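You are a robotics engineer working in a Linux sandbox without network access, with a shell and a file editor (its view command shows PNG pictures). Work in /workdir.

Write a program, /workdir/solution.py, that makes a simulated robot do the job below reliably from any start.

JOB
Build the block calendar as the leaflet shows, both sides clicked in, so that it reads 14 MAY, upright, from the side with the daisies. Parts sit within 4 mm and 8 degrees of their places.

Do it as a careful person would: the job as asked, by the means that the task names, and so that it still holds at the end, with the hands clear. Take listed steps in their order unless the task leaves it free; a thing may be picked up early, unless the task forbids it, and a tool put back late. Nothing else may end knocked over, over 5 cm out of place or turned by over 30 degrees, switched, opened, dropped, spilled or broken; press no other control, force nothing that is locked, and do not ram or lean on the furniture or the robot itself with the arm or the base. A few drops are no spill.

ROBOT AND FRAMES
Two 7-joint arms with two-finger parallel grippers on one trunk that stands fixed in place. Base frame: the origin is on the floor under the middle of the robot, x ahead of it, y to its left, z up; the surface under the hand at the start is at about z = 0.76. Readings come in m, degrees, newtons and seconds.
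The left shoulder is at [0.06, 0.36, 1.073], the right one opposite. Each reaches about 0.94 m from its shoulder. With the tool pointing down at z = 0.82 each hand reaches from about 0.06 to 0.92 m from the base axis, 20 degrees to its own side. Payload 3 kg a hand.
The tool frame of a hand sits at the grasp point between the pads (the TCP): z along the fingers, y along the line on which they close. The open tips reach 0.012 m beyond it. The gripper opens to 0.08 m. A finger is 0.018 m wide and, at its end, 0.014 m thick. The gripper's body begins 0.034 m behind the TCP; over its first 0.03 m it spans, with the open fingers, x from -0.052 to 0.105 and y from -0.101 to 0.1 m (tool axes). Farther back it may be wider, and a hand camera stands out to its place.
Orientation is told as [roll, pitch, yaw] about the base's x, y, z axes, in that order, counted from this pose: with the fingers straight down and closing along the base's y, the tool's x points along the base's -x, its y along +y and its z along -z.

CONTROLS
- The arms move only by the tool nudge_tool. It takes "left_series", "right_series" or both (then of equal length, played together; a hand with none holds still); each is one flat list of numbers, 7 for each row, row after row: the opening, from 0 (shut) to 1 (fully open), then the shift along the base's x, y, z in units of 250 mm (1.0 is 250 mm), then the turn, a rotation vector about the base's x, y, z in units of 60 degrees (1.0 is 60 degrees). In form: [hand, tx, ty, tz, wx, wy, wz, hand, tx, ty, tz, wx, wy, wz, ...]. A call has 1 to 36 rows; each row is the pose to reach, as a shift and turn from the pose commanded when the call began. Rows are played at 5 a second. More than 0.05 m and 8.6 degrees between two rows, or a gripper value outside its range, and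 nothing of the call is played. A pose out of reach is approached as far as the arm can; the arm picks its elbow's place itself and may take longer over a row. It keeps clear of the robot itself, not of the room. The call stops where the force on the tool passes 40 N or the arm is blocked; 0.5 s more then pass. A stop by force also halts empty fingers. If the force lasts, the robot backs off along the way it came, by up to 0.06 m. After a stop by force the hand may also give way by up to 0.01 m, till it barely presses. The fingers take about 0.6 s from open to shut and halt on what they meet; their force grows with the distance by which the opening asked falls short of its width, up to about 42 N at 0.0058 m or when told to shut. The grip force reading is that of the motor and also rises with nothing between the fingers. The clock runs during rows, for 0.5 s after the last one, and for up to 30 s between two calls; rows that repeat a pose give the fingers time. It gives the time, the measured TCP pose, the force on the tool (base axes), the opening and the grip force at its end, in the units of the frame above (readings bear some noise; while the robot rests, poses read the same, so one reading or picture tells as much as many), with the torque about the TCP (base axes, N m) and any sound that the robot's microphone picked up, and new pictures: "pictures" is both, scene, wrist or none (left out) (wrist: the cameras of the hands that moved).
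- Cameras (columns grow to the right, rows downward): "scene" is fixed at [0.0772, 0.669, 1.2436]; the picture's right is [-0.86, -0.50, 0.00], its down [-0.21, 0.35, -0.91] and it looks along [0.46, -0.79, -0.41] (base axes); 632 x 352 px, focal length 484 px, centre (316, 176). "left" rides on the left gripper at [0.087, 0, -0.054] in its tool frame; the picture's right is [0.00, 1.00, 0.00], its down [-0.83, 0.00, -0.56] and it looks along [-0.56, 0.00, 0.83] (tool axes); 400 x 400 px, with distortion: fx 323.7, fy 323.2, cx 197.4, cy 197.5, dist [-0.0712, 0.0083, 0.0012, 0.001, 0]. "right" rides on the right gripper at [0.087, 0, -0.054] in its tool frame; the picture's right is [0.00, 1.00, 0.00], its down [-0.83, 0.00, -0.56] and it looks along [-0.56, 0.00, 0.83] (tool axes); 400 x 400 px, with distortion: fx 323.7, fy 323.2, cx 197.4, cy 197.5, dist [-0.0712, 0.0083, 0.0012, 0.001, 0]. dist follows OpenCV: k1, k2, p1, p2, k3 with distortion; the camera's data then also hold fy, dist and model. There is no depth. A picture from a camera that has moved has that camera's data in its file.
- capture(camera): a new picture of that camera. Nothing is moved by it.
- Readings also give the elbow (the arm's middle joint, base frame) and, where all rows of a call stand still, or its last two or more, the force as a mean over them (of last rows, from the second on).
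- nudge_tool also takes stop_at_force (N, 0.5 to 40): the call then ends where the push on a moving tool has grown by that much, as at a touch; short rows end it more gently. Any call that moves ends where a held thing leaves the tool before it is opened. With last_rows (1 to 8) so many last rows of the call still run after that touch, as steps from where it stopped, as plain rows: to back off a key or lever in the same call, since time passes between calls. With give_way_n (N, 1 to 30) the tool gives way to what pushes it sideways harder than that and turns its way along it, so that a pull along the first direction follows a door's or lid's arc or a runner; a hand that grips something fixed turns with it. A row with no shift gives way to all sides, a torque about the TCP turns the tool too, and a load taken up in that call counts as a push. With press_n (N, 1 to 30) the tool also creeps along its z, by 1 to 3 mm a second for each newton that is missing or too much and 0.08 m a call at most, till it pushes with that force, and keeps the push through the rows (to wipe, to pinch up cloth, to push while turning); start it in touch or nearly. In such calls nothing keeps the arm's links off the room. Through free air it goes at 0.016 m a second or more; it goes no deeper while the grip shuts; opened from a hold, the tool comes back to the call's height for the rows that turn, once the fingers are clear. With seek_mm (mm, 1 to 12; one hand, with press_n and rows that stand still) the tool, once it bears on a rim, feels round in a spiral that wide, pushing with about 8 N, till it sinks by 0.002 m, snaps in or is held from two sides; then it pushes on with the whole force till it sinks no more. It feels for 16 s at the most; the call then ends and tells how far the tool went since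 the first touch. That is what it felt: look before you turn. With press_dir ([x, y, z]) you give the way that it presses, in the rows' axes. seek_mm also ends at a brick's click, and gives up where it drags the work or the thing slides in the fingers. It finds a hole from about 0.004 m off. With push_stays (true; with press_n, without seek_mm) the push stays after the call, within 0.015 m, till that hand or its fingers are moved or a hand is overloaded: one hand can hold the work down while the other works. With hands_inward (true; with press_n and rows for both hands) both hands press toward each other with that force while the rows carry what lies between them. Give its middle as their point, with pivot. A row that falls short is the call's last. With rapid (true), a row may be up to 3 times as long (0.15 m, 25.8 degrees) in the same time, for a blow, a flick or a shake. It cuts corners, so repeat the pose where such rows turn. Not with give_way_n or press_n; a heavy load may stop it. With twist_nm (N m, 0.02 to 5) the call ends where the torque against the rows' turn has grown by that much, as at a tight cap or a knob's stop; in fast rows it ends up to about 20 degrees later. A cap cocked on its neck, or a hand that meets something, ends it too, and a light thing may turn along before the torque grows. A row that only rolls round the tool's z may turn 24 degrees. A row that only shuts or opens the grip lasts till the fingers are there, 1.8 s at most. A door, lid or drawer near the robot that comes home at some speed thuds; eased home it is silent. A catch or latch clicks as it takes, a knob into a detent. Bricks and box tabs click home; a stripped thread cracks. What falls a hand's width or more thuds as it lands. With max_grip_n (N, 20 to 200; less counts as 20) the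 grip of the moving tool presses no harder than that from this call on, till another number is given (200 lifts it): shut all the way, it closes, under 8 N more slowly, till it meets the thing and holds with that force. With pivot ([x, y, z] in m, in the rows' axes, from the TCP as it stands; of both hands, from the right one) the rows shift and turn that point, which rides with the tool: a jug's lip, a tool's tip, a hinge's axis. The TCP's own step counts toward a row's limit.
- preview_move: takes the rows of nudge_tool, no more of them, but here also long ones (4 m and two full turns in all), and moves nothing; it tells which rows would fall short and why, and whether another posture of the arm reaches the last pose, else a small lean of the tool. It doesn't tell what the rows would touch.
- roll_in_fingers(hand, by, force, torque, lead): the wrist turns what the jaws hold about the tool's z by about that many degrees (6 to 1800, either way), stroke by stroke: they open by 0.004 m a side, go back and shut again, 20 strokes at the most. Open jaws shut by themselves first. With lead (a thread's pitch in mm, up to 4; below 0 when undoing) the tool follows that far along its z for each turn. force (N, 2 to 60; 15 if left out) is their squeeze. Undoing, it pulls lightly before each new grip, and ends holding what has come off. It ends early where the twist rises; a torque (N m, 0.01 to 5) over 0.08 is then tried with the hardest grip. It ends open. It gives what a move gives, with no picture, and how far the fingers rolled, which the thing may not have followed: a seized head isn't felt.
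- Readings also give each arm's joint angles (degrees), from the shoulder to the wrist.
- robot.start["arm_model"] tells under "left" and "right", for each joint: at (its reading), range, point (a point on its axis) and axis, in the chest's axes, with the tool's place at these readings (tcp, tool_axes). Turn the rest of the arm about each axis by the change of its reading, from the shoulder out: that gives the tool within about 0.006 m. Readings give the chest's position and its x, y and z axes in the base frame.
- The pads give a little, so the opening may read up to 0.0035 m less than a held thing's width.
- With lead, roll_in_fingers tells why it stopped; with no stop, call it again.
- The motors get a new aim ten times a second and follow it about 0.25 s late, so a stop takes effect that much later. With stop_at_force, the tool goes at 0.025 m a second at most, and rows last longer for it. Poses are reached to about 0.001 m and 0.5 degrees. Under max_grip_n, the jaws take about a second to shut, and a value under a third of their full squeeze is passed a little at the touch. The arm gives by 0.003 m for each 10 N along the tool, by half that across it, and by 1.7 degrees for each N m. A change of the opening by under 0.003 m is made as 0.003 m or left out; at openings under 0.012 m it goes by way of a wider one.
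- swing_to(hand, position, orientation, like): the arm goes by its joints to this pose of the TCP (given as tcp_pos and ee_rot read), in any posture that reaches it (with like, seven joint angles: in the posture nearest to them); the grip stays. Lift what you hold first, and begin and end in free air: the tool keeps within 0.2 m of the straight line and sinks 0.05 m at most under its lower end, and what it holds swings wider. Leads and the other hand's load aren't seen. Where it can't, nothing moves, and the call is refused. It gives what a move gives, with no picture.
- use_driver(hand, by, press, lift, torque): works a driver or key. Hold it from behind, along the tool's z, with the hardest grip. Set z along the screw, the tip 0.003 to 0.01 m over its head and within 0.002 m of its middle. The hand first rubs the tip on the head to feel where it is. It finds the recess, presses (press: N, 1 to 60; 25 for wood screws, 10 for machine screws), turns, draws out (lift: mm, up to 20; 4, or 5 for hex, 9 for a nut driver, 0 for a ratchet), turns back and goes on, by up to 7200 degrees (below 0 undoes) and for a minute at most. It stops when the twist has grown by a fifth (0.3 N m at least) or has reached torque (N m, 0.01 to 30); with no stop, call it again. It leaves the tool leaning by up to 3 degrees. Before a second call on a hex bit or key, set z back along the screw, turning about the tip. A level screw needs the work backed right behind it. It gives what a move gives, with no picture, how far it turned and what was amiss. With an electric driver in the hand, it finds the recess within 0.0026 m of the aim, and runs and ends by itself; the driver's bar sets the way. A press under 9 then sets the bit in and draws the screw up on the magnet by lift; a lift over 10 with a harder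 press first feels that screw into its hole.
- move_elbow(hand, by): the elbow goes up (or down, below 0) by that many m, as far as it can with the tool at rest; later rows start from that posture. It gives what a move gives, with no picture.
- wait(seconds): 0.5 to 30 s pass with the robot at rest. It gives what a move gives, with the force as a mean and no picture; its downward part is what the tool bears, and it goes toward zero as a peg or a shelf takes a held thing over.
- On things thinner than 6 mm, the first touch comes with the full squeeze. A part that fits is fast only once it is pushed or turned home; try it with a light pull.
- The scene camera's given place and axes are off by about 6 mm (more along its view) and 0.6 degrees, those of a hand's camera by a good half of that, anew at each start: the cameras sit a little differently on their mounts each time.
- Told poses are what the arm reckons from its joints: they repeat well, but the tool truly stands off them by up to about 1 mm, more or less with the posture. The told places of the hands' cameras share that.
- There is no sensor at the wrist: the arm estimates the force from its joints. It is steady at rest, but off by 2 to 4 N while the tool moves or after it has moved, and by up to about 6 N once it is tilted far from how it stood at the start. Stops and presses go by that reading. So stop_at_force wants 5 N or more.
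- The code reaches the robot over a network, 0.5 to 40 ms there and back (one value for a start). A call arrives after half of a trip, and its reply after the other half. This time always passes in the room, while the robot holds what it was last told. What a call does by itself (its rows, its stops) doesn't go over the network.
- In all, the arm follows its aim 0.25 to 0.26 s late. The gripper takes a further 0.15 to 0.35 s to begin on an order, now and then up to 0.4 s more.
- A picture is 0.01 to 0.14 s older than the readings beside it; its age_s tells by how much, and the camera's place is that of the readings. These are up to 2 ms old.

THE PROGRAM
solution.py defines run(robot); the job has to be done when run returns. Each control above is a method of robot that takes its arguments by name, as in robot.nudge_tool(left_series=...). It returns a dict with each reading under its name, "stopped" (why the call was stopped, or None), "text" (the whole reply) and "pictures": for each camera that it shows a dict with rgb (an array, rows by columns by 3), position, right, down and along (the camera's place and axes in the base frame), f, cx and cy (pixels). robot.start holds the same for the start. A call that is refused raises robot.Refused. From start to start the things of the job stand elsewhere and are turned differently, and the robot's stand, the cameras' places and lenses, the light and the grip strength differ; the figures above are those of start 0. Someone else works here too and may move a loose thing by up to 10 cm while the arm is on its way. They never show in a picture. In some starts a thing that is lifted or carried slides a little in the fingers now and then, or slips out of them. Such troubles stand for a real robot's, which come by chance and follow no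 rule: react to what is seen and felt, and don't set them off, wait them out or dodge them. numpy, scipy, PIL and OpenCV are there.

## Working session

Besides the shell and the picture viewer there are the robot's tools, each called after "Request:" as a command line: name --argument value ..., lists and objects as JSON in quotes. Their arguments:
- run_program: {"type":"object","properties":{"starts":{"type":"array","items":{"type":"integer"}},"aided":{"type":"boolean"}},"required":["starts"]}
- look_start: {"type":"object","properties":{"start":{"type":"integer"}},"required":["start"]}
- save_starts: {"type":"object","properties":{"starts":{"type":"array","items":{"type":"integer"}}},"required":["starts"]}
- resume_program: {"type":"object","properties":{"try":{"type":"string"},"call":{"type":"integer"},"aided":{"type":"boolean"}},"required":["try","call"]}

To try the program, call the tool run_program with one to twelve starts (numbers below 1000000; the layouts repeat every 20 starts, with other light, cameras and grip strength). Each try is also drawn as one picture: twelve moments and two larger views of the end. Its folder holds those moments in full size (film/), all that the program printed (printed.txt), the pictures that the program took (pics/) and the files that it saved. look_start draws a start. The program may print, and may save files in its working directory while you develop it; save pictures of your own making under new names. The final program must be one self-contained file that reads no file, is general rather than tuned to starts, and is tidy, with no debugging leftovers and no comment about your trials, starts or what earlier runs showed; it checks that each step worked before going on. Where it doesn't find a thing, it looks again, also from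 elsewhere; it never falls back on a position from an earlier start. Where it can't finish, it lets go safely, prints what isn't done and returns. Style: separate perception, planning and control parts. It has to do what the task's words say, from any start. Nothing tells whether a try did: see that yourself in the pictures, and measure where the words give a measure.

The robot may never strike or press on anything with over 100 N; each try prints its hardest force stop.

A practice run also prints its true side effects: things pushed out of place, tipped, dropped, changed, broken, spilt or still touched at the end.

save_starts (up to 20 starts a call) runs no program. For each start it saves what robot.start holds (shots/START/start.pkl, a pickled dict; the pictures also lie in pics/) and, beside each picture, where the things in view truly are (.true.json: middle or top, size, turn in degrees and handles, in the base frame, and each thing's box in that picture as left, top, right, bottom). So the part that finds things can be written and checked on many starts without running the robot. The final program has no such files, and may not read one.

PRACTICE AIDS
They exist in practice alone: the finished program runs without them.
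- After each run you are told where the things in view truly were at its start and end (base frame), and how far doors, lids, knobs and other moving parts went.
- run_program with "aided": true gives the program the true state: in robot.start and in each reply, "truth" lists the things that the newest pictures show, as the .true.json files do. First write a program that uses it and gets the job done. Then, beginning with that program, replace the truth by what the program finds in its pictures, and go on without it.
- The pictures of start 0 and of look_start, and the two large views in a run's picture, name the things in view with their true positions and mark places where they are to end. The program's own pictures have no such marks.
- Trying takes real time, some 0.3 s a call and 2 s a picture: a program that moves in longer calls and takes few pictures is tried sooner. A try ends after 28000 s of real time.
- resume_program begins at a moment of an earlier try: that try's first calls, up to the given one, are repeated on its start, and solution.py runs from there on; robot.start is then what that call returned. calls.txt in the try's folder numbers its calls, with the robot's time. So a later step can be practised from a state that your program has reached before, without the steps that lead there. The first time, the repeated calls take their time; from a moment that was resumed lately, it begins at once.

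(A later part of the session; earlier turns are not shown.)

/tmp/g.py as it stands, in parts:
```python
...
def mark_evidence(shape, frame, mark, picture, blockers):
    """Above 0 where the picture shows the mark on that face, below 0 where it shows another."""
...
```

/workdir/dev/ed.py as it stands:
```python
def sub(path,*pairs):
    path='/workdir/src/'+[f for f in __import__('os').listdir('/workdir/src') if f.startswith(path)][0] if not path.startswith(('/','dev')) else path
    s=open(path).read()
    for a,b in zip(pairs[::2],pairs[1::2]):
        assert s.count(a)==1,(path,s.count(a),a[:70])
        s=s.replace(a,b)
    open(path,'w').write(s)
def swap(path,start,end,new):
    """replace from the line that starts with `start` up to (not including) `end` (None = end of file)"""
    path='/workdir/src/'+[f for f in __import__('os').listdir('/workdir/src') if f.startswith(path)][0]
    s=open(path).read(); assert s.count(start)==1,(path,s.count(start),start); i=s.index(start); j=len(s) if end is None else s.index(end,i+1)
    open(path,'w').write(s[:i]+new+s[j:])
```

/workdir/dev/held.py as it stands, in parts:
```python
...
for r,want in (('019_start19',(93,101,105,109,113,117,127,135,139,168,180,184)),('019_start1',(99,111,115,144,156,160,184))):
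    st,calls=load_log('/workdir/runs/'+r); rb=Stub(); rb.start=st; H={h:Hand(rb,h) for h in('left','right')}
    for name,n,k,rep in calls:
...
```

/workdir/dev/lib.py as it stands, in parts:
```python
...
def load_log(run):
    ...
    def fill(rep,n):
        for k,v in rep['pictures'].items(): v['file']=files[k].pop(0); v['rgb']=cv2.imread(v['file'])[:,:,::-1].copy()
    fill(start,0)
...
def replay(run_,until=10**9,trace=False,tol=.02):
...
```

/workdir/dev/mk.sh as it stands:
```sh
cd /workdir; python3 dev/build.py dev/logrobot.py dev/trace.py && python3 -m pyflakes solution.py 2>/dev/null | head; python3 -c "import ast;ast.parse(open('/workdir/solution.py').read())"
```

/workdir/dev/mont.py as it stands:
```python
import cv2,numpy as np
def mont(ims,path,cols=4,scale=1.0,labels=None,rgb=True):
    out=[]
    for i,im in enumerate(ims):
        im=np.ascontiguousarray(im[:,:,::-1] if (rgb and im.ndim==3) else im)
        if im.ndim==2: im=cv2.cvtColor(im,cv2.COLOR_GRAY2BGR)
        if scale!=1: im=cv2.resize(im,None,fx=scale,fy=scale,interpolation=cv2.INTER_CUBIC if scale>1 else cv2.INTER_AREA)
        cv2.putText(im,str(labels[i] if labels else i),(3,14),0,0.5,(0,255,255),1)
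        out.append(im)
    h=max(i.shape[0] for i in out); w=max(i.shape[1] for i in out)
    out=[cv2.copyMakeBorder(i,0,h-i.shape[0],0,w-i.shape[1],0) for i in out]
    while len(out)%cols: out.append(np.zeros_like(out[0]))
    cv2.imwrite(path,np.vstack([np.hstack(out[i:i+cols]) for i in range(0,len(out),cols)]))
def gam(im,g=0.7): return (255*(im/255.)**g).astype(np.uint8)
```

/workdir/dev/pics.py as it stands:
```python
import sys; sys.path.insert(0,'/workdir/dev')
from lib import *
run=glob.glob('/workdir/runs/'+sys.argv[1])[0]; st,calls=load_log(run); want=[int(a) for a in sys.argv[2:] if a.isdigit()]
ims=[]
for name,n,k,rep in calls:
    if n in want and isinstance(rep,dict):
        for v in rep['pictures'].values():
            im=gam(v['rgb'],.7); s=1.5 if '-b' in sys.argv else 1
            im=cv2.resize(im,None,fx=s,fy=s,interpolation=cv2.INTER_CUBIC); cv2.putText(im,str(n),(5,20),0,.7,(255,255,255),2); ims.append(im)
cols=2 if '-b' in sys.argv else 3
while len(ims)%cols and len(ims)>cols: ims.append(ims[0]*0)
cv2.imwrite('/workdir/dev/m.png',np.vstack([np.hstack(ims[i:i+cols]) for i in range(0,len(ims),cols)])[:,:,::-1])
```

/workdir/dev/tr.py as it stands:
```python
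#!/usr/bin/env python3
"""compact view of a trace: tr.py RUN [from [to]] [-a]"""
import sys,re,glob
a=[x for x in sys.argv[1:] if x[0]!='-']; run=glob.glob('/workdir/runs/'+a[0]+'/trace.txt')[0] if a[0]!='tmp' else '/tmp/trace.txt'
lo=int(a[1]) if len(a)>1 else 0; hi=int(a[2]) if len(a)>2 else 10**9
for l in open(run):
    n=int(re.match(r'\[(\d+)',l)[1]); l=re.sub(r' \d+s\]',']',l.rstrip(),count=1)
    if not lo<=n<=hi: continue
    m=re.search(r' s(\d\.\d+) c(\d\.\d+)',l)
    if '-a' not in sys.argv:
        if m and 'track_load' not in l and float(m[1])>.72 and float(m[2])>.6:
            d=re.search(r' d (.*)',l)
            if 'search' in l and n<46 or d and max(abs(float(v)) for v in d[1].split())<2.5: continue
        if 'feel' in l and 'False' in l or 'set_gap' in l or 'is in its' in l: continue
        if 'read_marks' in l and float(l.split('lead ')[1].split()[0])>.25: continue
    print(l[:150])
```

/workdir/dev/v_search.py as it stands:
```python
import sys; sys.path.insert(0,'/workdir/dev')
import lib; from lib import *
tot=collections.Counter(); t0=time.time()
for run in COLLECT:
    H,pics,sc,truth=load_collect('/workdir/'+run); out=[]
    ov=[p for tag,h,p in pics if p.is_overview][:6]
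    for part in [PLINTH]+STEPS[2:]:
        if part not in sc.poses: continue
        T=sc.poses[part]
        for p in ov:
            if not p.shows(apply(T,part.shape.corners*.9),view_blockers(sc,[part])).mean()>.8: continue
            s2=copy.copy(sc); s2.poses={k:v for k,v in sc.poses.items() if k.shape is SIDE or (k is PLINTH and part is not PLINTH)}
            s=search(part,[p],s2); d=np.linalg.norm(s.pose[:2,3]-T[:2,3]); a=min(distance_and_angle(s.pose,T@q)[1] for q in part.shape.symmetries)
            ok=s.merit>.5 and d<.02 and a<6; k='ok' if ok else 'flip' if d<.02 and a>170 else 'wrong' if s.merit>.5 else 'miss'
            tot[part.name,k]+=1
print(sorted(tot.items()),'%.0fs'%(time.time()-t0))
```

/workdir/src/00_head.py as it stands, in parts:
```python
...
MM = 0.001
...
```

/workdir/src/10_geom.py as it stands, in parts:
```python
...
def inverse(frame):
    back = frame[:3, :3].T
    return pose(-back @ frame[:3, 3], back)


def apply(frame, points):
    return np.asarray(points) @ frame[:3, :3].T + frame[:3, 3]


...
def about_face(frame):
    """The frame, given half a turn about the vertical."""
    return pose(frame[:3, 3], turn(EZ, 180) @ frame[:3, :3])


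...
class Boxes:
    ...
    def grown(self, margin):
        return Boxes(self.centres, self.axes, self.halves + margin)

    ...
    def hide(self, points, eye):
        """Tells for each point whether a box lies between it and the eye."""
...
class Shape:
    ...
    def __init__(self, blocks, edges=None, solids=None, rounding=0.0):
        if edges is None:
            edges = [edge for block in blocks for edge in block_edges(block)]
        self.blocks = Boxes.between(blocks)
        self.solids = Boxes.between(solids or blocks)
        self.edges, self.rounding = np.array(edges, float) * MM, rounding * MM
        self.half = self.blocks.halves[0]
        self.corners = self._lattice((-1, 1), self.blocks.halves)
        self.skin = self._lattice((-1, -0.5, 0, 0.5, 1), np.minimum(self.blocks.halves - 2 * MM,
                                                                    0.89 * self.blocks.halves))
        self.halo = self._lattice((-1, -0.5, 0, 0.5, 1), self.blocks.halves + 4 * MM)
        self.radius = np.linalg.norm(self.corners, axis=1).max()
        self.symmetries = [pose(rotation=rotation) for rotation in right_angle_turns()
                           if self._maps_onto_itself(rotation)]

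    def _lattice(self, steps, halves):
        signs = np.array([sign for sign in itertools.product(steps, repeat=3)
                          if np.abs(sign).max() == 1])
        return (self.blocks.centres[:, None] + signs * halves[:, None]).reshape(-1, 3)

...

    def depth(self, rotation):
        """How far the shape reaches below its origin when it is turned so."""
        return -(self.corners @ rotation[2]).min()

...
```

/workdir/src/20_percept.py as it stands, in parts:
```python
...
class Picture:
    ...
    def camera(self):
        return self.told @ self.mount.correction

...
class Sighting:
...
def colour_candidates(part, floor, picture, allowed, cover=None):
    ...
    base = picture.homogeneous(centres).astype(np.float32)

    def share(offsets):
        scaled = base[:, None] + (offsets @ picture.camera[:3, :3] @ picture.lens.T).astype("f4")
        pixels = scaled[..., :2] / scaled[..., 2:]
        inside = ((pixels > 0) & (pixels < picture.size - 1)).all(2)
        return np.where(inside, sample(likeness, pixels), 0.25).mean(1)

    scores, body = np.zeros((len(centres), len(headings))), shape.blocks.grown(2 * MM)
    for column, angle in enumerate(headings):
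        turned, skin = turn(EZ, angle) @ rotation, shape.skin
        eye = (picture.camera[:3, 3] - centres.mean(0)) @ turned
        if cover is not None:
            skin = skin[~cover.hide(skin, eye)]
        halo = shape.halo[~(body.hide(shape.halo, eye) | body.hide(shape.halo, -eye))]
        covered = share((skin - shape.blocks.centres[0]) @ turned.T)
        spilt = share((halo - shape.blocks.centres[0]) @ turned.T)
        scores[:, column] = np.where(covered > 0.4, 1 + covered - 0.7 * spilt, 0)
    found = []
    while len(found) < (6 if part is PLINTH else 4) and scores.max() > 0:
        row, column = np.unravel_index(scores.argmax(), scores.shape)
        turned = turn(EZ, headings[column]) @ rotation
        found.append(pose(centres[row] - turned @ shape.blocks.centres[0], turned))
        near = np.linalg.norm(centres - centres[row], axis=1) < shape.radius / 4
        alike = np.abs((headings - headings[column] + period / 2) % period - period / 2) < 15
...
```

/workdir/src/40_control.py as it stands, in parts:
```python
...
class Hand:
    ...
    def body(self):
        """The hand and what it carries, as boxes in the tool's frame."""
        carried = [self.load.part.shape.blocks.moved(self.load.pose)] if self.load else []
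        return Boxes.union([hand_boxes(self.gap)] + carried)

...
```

```bash
cd /workdir; cat > /tmp/e.py <<'E'
exec(open('/workdir/dev/ed.py').read())
sub('20_','''        halo = shape.halo[~(body.hide(shape.halo, eye) | body.hide(shape.halo, -eye))]
''','','''    scores, body = np.zeros((len(centres), len(headings))), shape.blocks.grown(2 * MM)
''','''    scores = np.zeros((len(centres), len(headings)))
''','share((halo - ','share((shape.halo(eye) - ')
sub('10_','''        self.halo = self._lattice((-1, -0.5, 0, 0.5, 1), self.blocks.halves + 4 * MM)
''','','''    def depth(self''','''    def halo(self, eye):
        """Points all round the shape, just outside its outline as the eye sees it."""
        angles = np.linspace(0, 2 * np.pi, 37)
        ways = np.column_stack([np.cos(angles), np.sin(angles)]) @ np.linalg.svd([eye])[2][1:]
        ring = self.corners[np.argmax(ways @ self.corners.T, axis=1)] + 4 * MM * ways
        along = np.append(0, np.linalg.norm(np.diff(ring, axis=0), axis=1).cumsum())
        return np.column_stack([np.interp(np.linspace(0, along[-1], 40), along, column)
                                for column in ring.T])

    def depth(self''')
E
python3 /tmp/e.py; sh dev/mk.sh; python3 dev/v_search.py; for s in 1 2 19; do echo == $s; python3 dev/tr.py 022_start$s 46 | grep -v "TRANSFER\|track_load .* s\(0.9\|1.0\)"; done
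```

```text
[(('blue cube', 'ok'), 17), (('green bar', 'ok'), 18), (('green bar', 'wrong'), 2), (('orange bar', 'ok'), 15), (('orange bar', 'wrong'), 1), (('pink cube', 'ok'), 18), (('pink cube', 'wrong'), 1), (('plinth', 'ok'), 10), (('roof', 'ok'), 13), (('roof', 'wrong'), 3), (('yellow bar', 'miss'), 1), (('yellow bar', 'ok'), 18)] 30s
== 1
[49] sits right side False off -219.4 29.1 -1.7 0.0 -0.0 -0.3
[62] feel left True z 0.8372 err -0.1 0.5 1.4 0.1 -0.0 -0.1 F [-0.3, 1.2, -0.3]
[63] feel left True z 0.8362 err 1.1 -0.9 34.0 -0.1 0.0 -0.0 F [-1.6, 1.0, 1.0] snap
[69] sits right side True off 0.1 0.1 -0.0 0.1 -0.0 -0.2
[71] sits left side False off -180.0 29.5 -2.5 0.0 0.0 0.1
[82] feel left True z 0.8436 err 0.5 -0.3 8.3 -0.1 -0.0 0.1 F [-1.1, 1.8, 0.8]
[83] feel left True z 0.8431 err 0.4 -0.2 34.5 0.0 0.0 0.0 F [-0.2, 1.0, 0.9]
[84] feel left True z 0.8359 err -0.3 0.8 27.8 -0.0 -0.1 0.0 F [0.1, 2.0, 1.4] snap
[91] sits left side True off 0.3 -0.1 0.0 -0.1 0.0 -0.1
[93] sits green bar False off 280.3 -103.5 -15.6 -0.1 -0.0 16.6
[104] track_load green bar s0.89 c0.97 v0.85 n20 d(tool) -1.0 -1.1 -0.3 -0.1 0.1 -0.1
[112] sits green bar False off 2.6 -45.6 0.0 -0.1 -0.0 14.3
[124] sits green bar True off 1.1 0.2 0.0 -0.2 -0.0 -0.1
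[126] track orange bar s1.00 c0.16 v1.00 n19 d 0.5 1.1 0.2 0.0 0.0 1.7
[131] search orange bar s1.00 c0.88 v1.00 n19 at [ 0.776 -0.224  0.772]
[133] sits orange bar False off 232.1 36.9 -15.8 -0.1 -0.0 -20.9
[143] track_load orange bar s0.84 c0.81 v1.00 n45 d(tool) 0.1 -0.0 0.6 0.1 -0.0 -0.1
[144] feel right True z 0.7808 err 0.2 -0.0 0.2 -0.1 -0.2 -0.0 F [1.5, 0.2, 1.8]
[150] sits orange bar False off 229.4 -81.9 -15.4 0.0 -0.1 -29.9
[161] feel right True z 0.7977 err 0.3 0.2 1.4 0.1 -0.2 -0.2 F [1.5, -0.2, 2.3]
[168] sits orange bar False off 2.3 -32.4 0.1 -0.2 -0.0 13.5
[170] search orange bar s0.84 c0.96 v1.00 n32 at [0.706 0.002 0.789]
[170] >> Trying again: the orange bar isn't where it was.
[172] sits orange bar False off 2.3 -32.3 0.1 0.2 0.0 13.4
[184] sits orange bar True off 1.3 0.1 -0.0 -0.1 -0.0 -0.5
[186] read_marks yellow bar lead 0.08 turned 180
[188] sits yellow bar False off 124.5 -6.9 -15.6 0.1 0.0 -50.6
[206] sits yellow bar False off 2.2 -19.9 0.1 -0.2 -0.0 14.0
[218] track_calendar s0.91 c0.59 v1.61 n97 d 1.0 0.8 -0.1 -0.0 -0.1 -0.3
[218] sits yellow bar True off 0.7 0.3 0.0 -0.1 0.1 0.3
[221] sits pink cube False off -262.3 -36.5 -28.4 -0.0 -0.0 55.3
[238] read_marks pink cube lead 0.25 turned 0
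[238] sits pink cube True off -0.1 1.3 0.1 -0.0 0.0 -0.6
[240] sits blue cube False off -130.9 -9.4 -28.9 -0.1 0.1 137.9
[258] track_calendar s0.95 c0.36 v1.15 n69 d -0.0 -0.1 -0.2 0.0 0.1 -0.0
[258] sits blue cube True off -1.3 1.1 0.5 0.0 0.0 -0.1
[260] sits roof False off -9.4 -114.9 -71.1 -0.1 -0.1 14.1
[270] track_load roof s0.75 c0.79 v1.00 n53 d(tool) -0.4 -0.8 -1.1 0.1 -0.3 0.3
[271] feel left True z 0.8628 err 0.0 -0.9 11.7 -0.2 0.1 -0.1 F [-1.8, 0.6, 1.6]
[274] track_load roof s0.80 c0.79 v1.00 n53 d(tool) -0.0 -0.2 0.1 -0.1 -0.0 0.2
[275] feel left True z 0.8621 err -0.1 0.0 11.0 0.3 0.0 -0.3 F [1.1, 1.7, -0.1]
[277] feel left True z 0.8516 err -0.5 0.8 34.9 -0.1 -0.0 -0.9 F [-0.1, -1.8, 1.0]
[277] seek () {} z 0.8516 F [-0.1, -1.8, 1.0]  stopped in row 4 (left hand): the force on the tool changed by as much as was asked; the c
[283] sits roof True off -0.1 -0.3 -0.4 0.0 0.0 -0.3
[285] sits right side True off -0.0 0.2 -0.1 -0.1 -0.0 0.1
[285] looks_right right side True []
[285] sits left side True off -0.0 0.8 -0.1 -0.0 -0.0 -0.4
[285] looks_right left side True []
[285] looks_right green bar True []
[285] looks_right orange bar True []
[285] sits yellow bar True off 0.7 0.7 0.1 -0.1 -0.0 0.3
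[285] looks_right yellow bar True [np.float32(0.34)]
[285] sits pink cube True off -0.7 0.5 0.0 -0.1 -0.0 0.3
[285] looks_right pink cube True [np.float32(0.47)]
[285] sits blue cube True off -0.8 2.0 0.0 -0.1 -0.0 0.9
[285] looks_right blue cube True [np.float32(0.34)]
[285] sits roof True off -0.6 0.3 -0.3 -0.6 -0.0 -0.4
[285] looks_right roof True []
[285] >> The calendar is built and reads 14 MAY.
== 2
[59] feel left True z 0.8353 err 1.1 -0.8 35.0 -0.1 -0.1 -0.1 F [0.3, 1.8, 3.6] snap
[66] sits right side True off 0.1 0.0 -0.0 0.1 -0.0 0.1
[68] sits left side False off -180.4 28.4 -2.7 0.0 -0.1 0.1
[79] feel left True z 0.8362 err -0.4 -0.2 2.8 -0.1 0.3 0.2 F [0.4, 0.0, 0.9]
[80] feel left True z 0.8349 err 1.3 -0.4 33.7 0.1 -0.1 -0.0 F [0.5, 1.2, 2.4] snap
[87] sits left side True off 0.3 0.0 -0.0 0.0 -0.1 -0.2
[90] sits green bar False off 243.3 50.4 -15.8 0.0 -0.0 -6.8
[107] sits green bar False off -130.6 -94.4 -16.1 0.1 -0.1 0.3
[118] feel right True z 0.7969 err 0.3 0.8 1.1 0.1 0.3 0.3 F [-2.3, -2.1, -0.4]
[125] sits green bar False off 2.3 -45.8 0.0 -0.0 0.1 15.0
[137] sits green bar True off -2.0 -0.1 0.0 -0.1 0.0 0.1
[139] sits orange bar False off -0.6 -113.5 -16.0 0.0 -0.0 60.6
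[151] feel left True z 0.7968 err 0.6 -0.1 0.8 0.0 0.1 -0.1 F [0.5, -0.6, 1.5]
[158] sits orange bar False off -2.3 -32.0 0.0 -0.1 0.0 -15.5
[170] sits orange bar True off -0.5 -0.1 -0.0 -0.1 0.1 0.0
[172] sits yellow bar False off 154.4 -103.2 -15.9 -0.1 -0.1 -155.1
[175] read_marks yellow bar lead 0.17 turned 0
[192] sits yellow bar False off 2.6 -20.8 0.1 -0.0 0.0 14.4
[204] read_marks yellow bar lead 0.00 turned 180
[204] sits yellow bar True off -2.4 -0.1 -0.1 -0.1 -0.0 -0.3
[206] read_marks pink cube lead 0.05 turned 0
[208] sits pink cube False off 125.2 -56.1 -28.2 -0.1 -0.1 -175.8
[227] sits pink cube True off 0.5 -0.7 -0.1 -0.0 -0.2 0.2
[229] track blue cube s0.94 c0.94 v1.00 n29 d 0.6 -2.6 0.0 0.1 -0.1 -0.0
[229] sits blue cube False off -290.0 -87.3 -29.0 0.1 0.1 -15.3
[240] track_load blue cube s0.55 c0.87 v1.00 n41 d(tool) 0.1 -0.3 0.7 0.0 0.0 0.0
[248] sits blue cube True off -0.5 0.3 0.1 0.2 0.1 0.8
[250] track roof s0.95 c0.74 v1.00 n67 d 0.8 2.5 -0.0 -0.1 -0.1 0.4
[250] sits roof False off 292.2 -109.1 -71.1 0.1 -0.0 86.9
[260] _call right stopped in row 18 (right hand): the held thing left the tool; the commanded pose is now the measured one | -34.4 -93.5 24.7 0.0 0.1 
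[260] >> Trying again: the roof slipped out of the fingers.
[263] search roof s0.94 c0.89 v0.85 n49 at [ 0.642 -0.163  0.77 ]
[264] sits roof False off 120.3 -45.7 -71.0 0.0 0.0 -38.4
[272] _call right stopped in row 6 (right hand): the held thing left the tool; the commanded pose is now the measured one | 0.2 -0.5 0.4 0.1 -0.1 -0.0
[272] >> Trying again: the roof slipped out of the fingers.
[275] search roof s0.93 c0.87 v1.00 n88 at [ 0.642 -0.164  0.77 ]
[276] sits roof False off 121.4 -45.9 -70.9 0.2 0.3 -38.3
[294] sits roof True off 0.5 0.2 0.0 0.0 0.1 -0.2
[296] track_calendar s0.99 c0.56 v1.28 n77 d -0.3 0.1 0.2 0.2 -0.0 0.1
[296] sits right side True off 0.1 0.5 -0.1 0.0 -0.1 0.2
[296] looks_right right side True []
[296] sits left side True off 0.1 0.5 -0.1 0.1 -0.1 -0.7
[296] looks_right left side True []
[296] looks_right green bar True []
[296] looks_right orange bar True []
[296] sits yellow bar True off -1.9 0.7 0.0 0.0 -0.1 -0.5
[296] looks_right yellow bar False [np.float32(-0.31)]
[296] sits pink cube True off -0.4 -0.1 -0.3 0.1 -0.1 0.5
[296] looks_right pink cube True [np.float32(0.45)]
[296] sits blue cube True off -0.9 0.8 0.0 0.0 -0.0 0.4
[296] looks_right blue cube True [np.float32(0.37)]
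[296] sits roof True off 0.6 1.0 -0.4 -0.4 0.0 -0.3
[296] looks_right roof True []
[297] track_calendar s0.99 c0.53 v1.28 n77 d 0.1 0.1 -0.1 -0.0 -0.0 -0.0
[297] sits right side True off 0.2 0.6 -0.2 0.1 -0.0 0.2
[297] looks_right right side True []
[297] sits left side True off 0.0 0.7 -0.2 0.1 -0.1 -0.7
[297] looks_right left side True []
[297] looks_right green bar True []
[297] looks_right orange bar True []
[297] sits yellow bar True off -2.0 0.7 0.0 -0.0 -0.1 -0.1
[297] looks_right yellow bar False [np.float32(-0.31), np.float32(-0.3)]
[297] sits pink cube True off -0.1 -0.1 0.2 -0.3 -0.1 -0.4
[297] looks_right pink cube True [np.float32(0.47), np.float32(0.47)]
[297] sits blue cube True off -0.9 0.9 -0.1 0.0 0.0 0.6
[297] looks_right blue cube True [np.float32(0.37), np.float32(0.38)]
[297] sits roof True off 0.6 0.9 -0.4 -0.4 0.1 -0.2
[297] looks_right roof True []
[298] track_calendar s1.00 c0.53 v1.28 n77 d -0.1 0.0 0.0 -0.0 0.0 0.0
[298] sits right side True off 0.2 0.7 -0.3 0.1 -0.0 0.2
[298] looks_right right side True []
[298] sits left side True off -0.0 1.0 -0.3 0.0 -0.1 -0.8
[298] looks_right left side True []
[298] looks_right green bar True []
[298] looks_right orange bar True []
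[298] sits yellow bar True off 0.5 0.6 0.2 -0.0 -0.1 -0.0
[298] looks_right yellow bar True [np.float32(0.34), np.float32(0.32), np.float32(0.32)]
[298] sits pink cube True off -0.1 -0.2 0.4 -0.4 -0.0 0.1
[298] looks_right pink cube True [np.float32(0.47), np.float32(0.47), np.float32(0.48)]
[298] sits blue cube True off -1.0 1.1 0.0 0.0 -0.1 1.1
[298] looks_right blue cube True [np.float32(0.36), np.float32(0.37), np.float32(0.36)]
[298] sits roof True off 0.6 1.0 -0.4 -0.4 0.1 -0.2
[298] looks_right roof True []
[298] >> The calendar is built and reads 14 MAY.
== 19
[58] feel left True z 0.8367 err 0.2 -0.1 1.4 0.2 0.0 0.0 F [-0.3, 0.3, 1.3]
[59] feel left True z 0.8358 err 0.9 -0.7 34.1 -0.0 -0.1 0.0 F [-1.1, 0.8, 2.6] snap
[66] sits right side True off 0.1 0.0 -0.0 0.0 -0.1 -0.1
[68] sits left side False off -179.5 30.6 -2.8 -0.1 -0.0 -0.1
[80] feel left True z 0.8359 err 0.7 -0.9 35.6 0.1 -0.4 -0.2 F [-0.6, 1.2, 2.6] snap
[87] sits left side True off 0.3 0.1 -0.1 -0.0 -0.0 -0.6
[89] sits green bar False off 137.1 -61.3 -16.1 0.1 0.0 -24.0
[100] search blue cube s1.00 c0.88 v0.53 n6 at [0.7   0.334 0.786]
[108] sits green bar False off 2.4 -45.4 0.0 -0.0 0.0 14.9
[120] search yellow bar s0.95 c0.97 v0.44 n9 at [0.567 0.11  0.773]
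[120] sits green bar True off 0.4 0.1 0.1 -0.1 -0.0 -0.2
[122] track orange bar s1.00 c0.50 v1.00 n28 d -5.9 2.2 6.2 0.9 -0.6 0.7
[122] search orange bar s1.00 c0.51 v1.00 n20 at [ 0.695 -0.249  0.773]
[122] sits orange bar False off 308.8 7.5 -15.9 0.5 0.8 7.0
[124] search orange bar s0.92 c0.95 v1.00 n36 at [ 0.695 -0.249  0.773]
[139] sits orange bar False off 188.5 -83.8 -16.0 0.0 -0.0 0.2
[158] sits orange bar False off -2.4 -33.1 0.1 -0.1 -0.0 -14.5
[170] sits orange bar True off -0.4 -0.3 -0.0 0.0 -0.1 -0.1
[172] sits yellow bar False off -50.1 -105.8 -15.9 0.0 0.0 100.1
[182] track_load yellow bar s0.87 c0.89 v0.95 n20 d(tool) -0.2 -0.3 -0.2 -0.0 -0.0 -0.1
[190] sits yellow bar False off -2.8 -20.5 0.1 -0.2 -0.0 -15.2
[202] sits yellow bar True off -0.7 -0.2 -0.1 -0.0 -0.0 -0.2
[204] read_marks pink cube lead 0.04 turned 180
[206] sits pink cube False off -111.9 -143.3 -27.9 -0.1 -0.1 6.7
[216] track_load pink cube s0.86 c0.90 v1.00 n32 d(tool) -0.0 -0.2 0.2 0.0 0.0 -0.1
[217] feel left True z 0.8258 err 0.2 0.1 1.2 0.2 -0.2 0.1 F [-1.1, 0.3, 1.5]
[223] sits pink cube False off 0.0 -0.8 0.1 0.0 -0.0 179.7
[225] read_marks pink cube lead 0.00 turned 180
[231] _call left stopped in row 6 (left hand): the held thing left the tool; the commanded pose is now the measured one | -0.6 0.3 -21.7 0.0 0.1 0.1 q
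[231] >> Trying again: the pink cube slipped out of the fingers.
[234] track_calendar s0.93 c0.28 v1.56 n93 d -0.0 -0.2 -0.0 -0.0 0.0 -0.0
[234] search pink cube s0.61 c0.89 v0.76 n17 at [0.685 0.071 0.814]
[234] track pink cube s0.95 c0.96 v0.66 n17 d -1.6 3.8 0.1 0.4 -0.6 4.9
[236] read_marks pink cube lead 0.06 turned 180
[238] sits pink cube False off 4.1 -0.8 -0.0 0.1 0.0 2.5
[249] track_load pink cube s0.83 c0.89 v0.91 n33 d(tool) 0.7 1.1 1.2 -0.1 0.8 0.4
[256] sits pink cube True off -0.2 -0.4 0.4 -0.0 -0.2 0.1
[258] track blue cube s0.23 c0.79 v1.00 n23 d 1.5 3.0 0.1 -0.0 0.0 -3.2
```

```bash
cd /workdir; python3 dev/tr.py 022_start19 203 258 -a | grep "read_marks\|TRANSF\|sits"; python3 dev/pics.py 022_start19 204 206 223 225 238 122; cp dev/m.png dev/m0.png;  python3 dev/pics.py 022_start1 126 170
```

```text
[204] read_marks pink cube lead 0.04 turned 180
[206] read_marks pink cube lead 1.53 turned 180
[206] sits pink cube False off -111.9 -143.3 -27.9 -0.1 -0.1 6.7
[206] TRANSFER pink cube left w38 [ 0.  0. 11.] [0.542 0.192 0.796] yaw -84 tilt 8 -> [0.684 0.079 0.824] yaw -90 tilt 8 True
[208] read_marks pink cube lead 0.80 turned 0
[223] read_marks pink cube lead 0.26 turned 180
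[223] sits pink cube False off 0.0 -0.8 0.1 0.0 -0.0 179.7
[223] TRANSFER pink cube left w38 [-1.  0. 18.] [0.684 0.079 0.832] yaw -90 tilt 15 -> [0.685 0.081 0.831] yaw 90 tilt 15 True
[225] read_marks pink cube lead 0.00 turned 180
[236] read_marks pink cube lead 0.06 turned 180
[238] read_marks pink cube lead 0.84 turned 180
[238] sits pink cube False off 4.1 -0.8 -0.0 0.1 0.0 2.5
[238] TRANSFER pink cube right w38 [ 0.  0. 11.] [0.684 0.076 0.825] yaw 93 tilt 8 -> [0.685 0.08  0.825] yaw 90 tilt 8 True
[241] read_marks pink cube lead 0.68 turned 0
[256] read_marks pink cube lead 0.69 turned 0
[256] sits pink cube True off -0.2 -0.4 0.4 -0.0 -0.2 0.1
```

View /workdir/dev/m0.png

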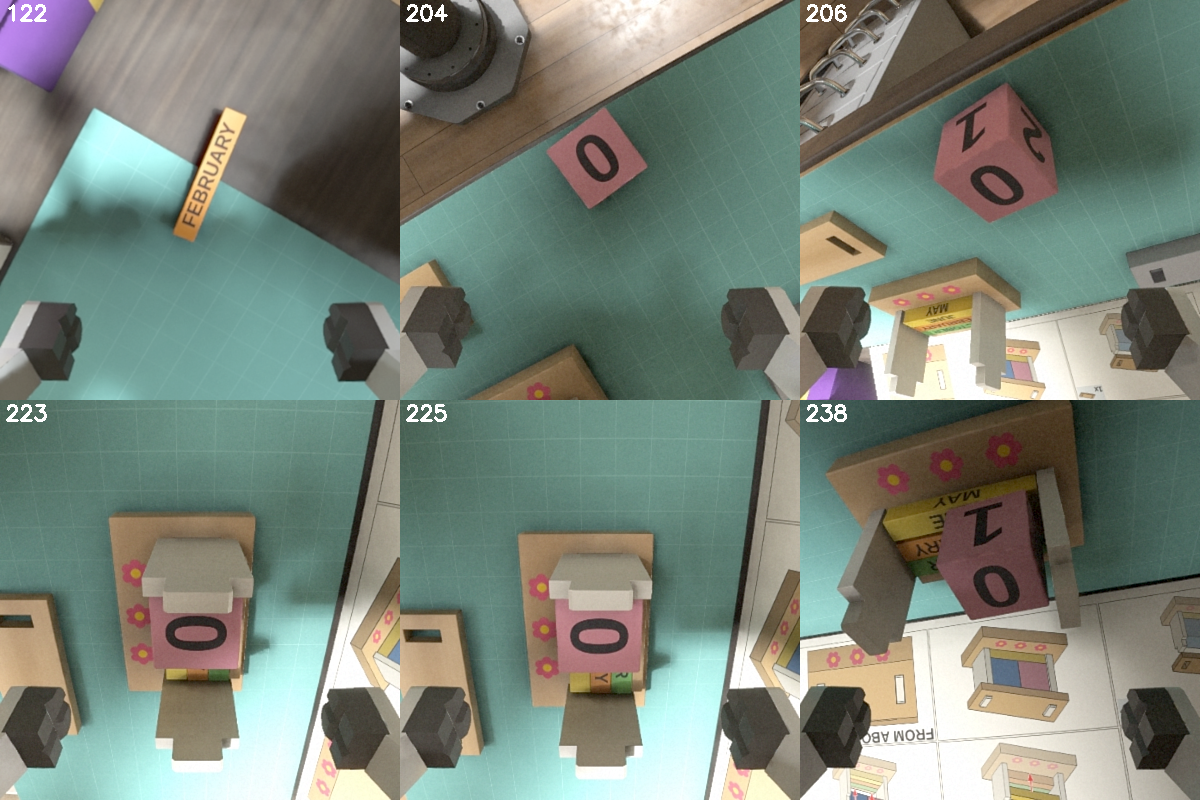

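View /workdir/dev/m.png

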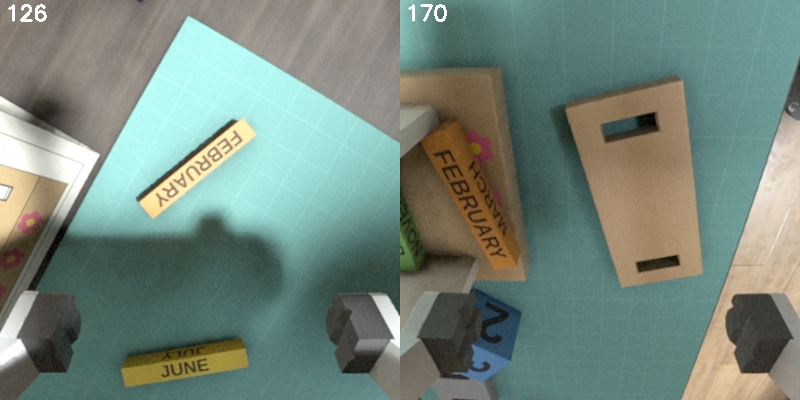

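```bash
cd /workdir; cat > /tmp/t.py <<'E'
import sys; sys.path.insert(0,'/workdir/dev')
import lib; from lib import *
old=lib.read_marks
def rm(part,frame,pics,bl):
    r=old(part,frame,pics,bl)
    if lib.ROBOT.n in (223,225):
        for o in (frame,about_face(frame)): print(lib.ROBOT.n,[(m[0],round(float(mark_evidence(part.shape,o,m,pics[0],bl)),2)) for m in part.marks])
        print(apply(inverse(frame),pics[0].camera[:3,3]))
    return r
lib.read_marks=rm
import builtins
B=replay('/workdir/runs/022_start19',226,tol=10)
for r,n0,uv in (('022_start1',126,[(150,203),(243,130)]),('022_start19',122,[(185,232),(235,117)])):
    st,calls=load_log('/workdir/runs/'+r)
    for name,n,k,rep in calls:
        if n==n0:
            im=list(rep['pictures'].values())[0]['rgb']
            for u,v in uv+[(100,170)]: c=im[v-1:v+2,u-1:u+2].mean((0,1)); print(r,c,np.log((c[[0,2]]+4)/(c[1]+4)))
E
python3 /tmp/t.py | grep -v "in its"
```

```text
Traceback (most recent call last):
  File "/tmp/t.py", line 12, in <module>
    B=replay('/workdir/runs/022_start19',226,tol=10)
  File "/workdir/dev/lib.py", line 67, in replay
    else: BUILDER=Builder(ROBOT); BUILDER.build()
                                  ~~~~~~~~~~~~~^^
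  File "/workdir/src/60_job.py", line 28, in build
    self.cell.survey()
    ~~~~~~~~~~~~~~~~^^
  File "/workdir/src/50_cell.py", line 122, in survey
    pictures = self.calibrate(self.hands[0], 1 * MM) + self.calibrate(self.hands[1], 0.2 * MM)
               ~~~~~~~~~~~~~~^^^^^^^^^^^^^^^^^^^^^^^
  File "/workdir/src/50_cell.py", line 105, in calibrate
    self.move(hand, view)
    ~~~~~~~~~^^^^^^^^^^^^
  File "/workdir/src/50_cell.py", line 38, in move
    hand.travel(self.route(hand, goal))
    ~~~~~~~~~~~^^^^^^^^^^^^^^^^^^^^^^^^
  File "/workdir/src/40_control.py", line 108, in travel
    raise Setback(f"the {self.name} hand didn't get where it was going")
lib.Setback: the left hand didn't get where it was going
```

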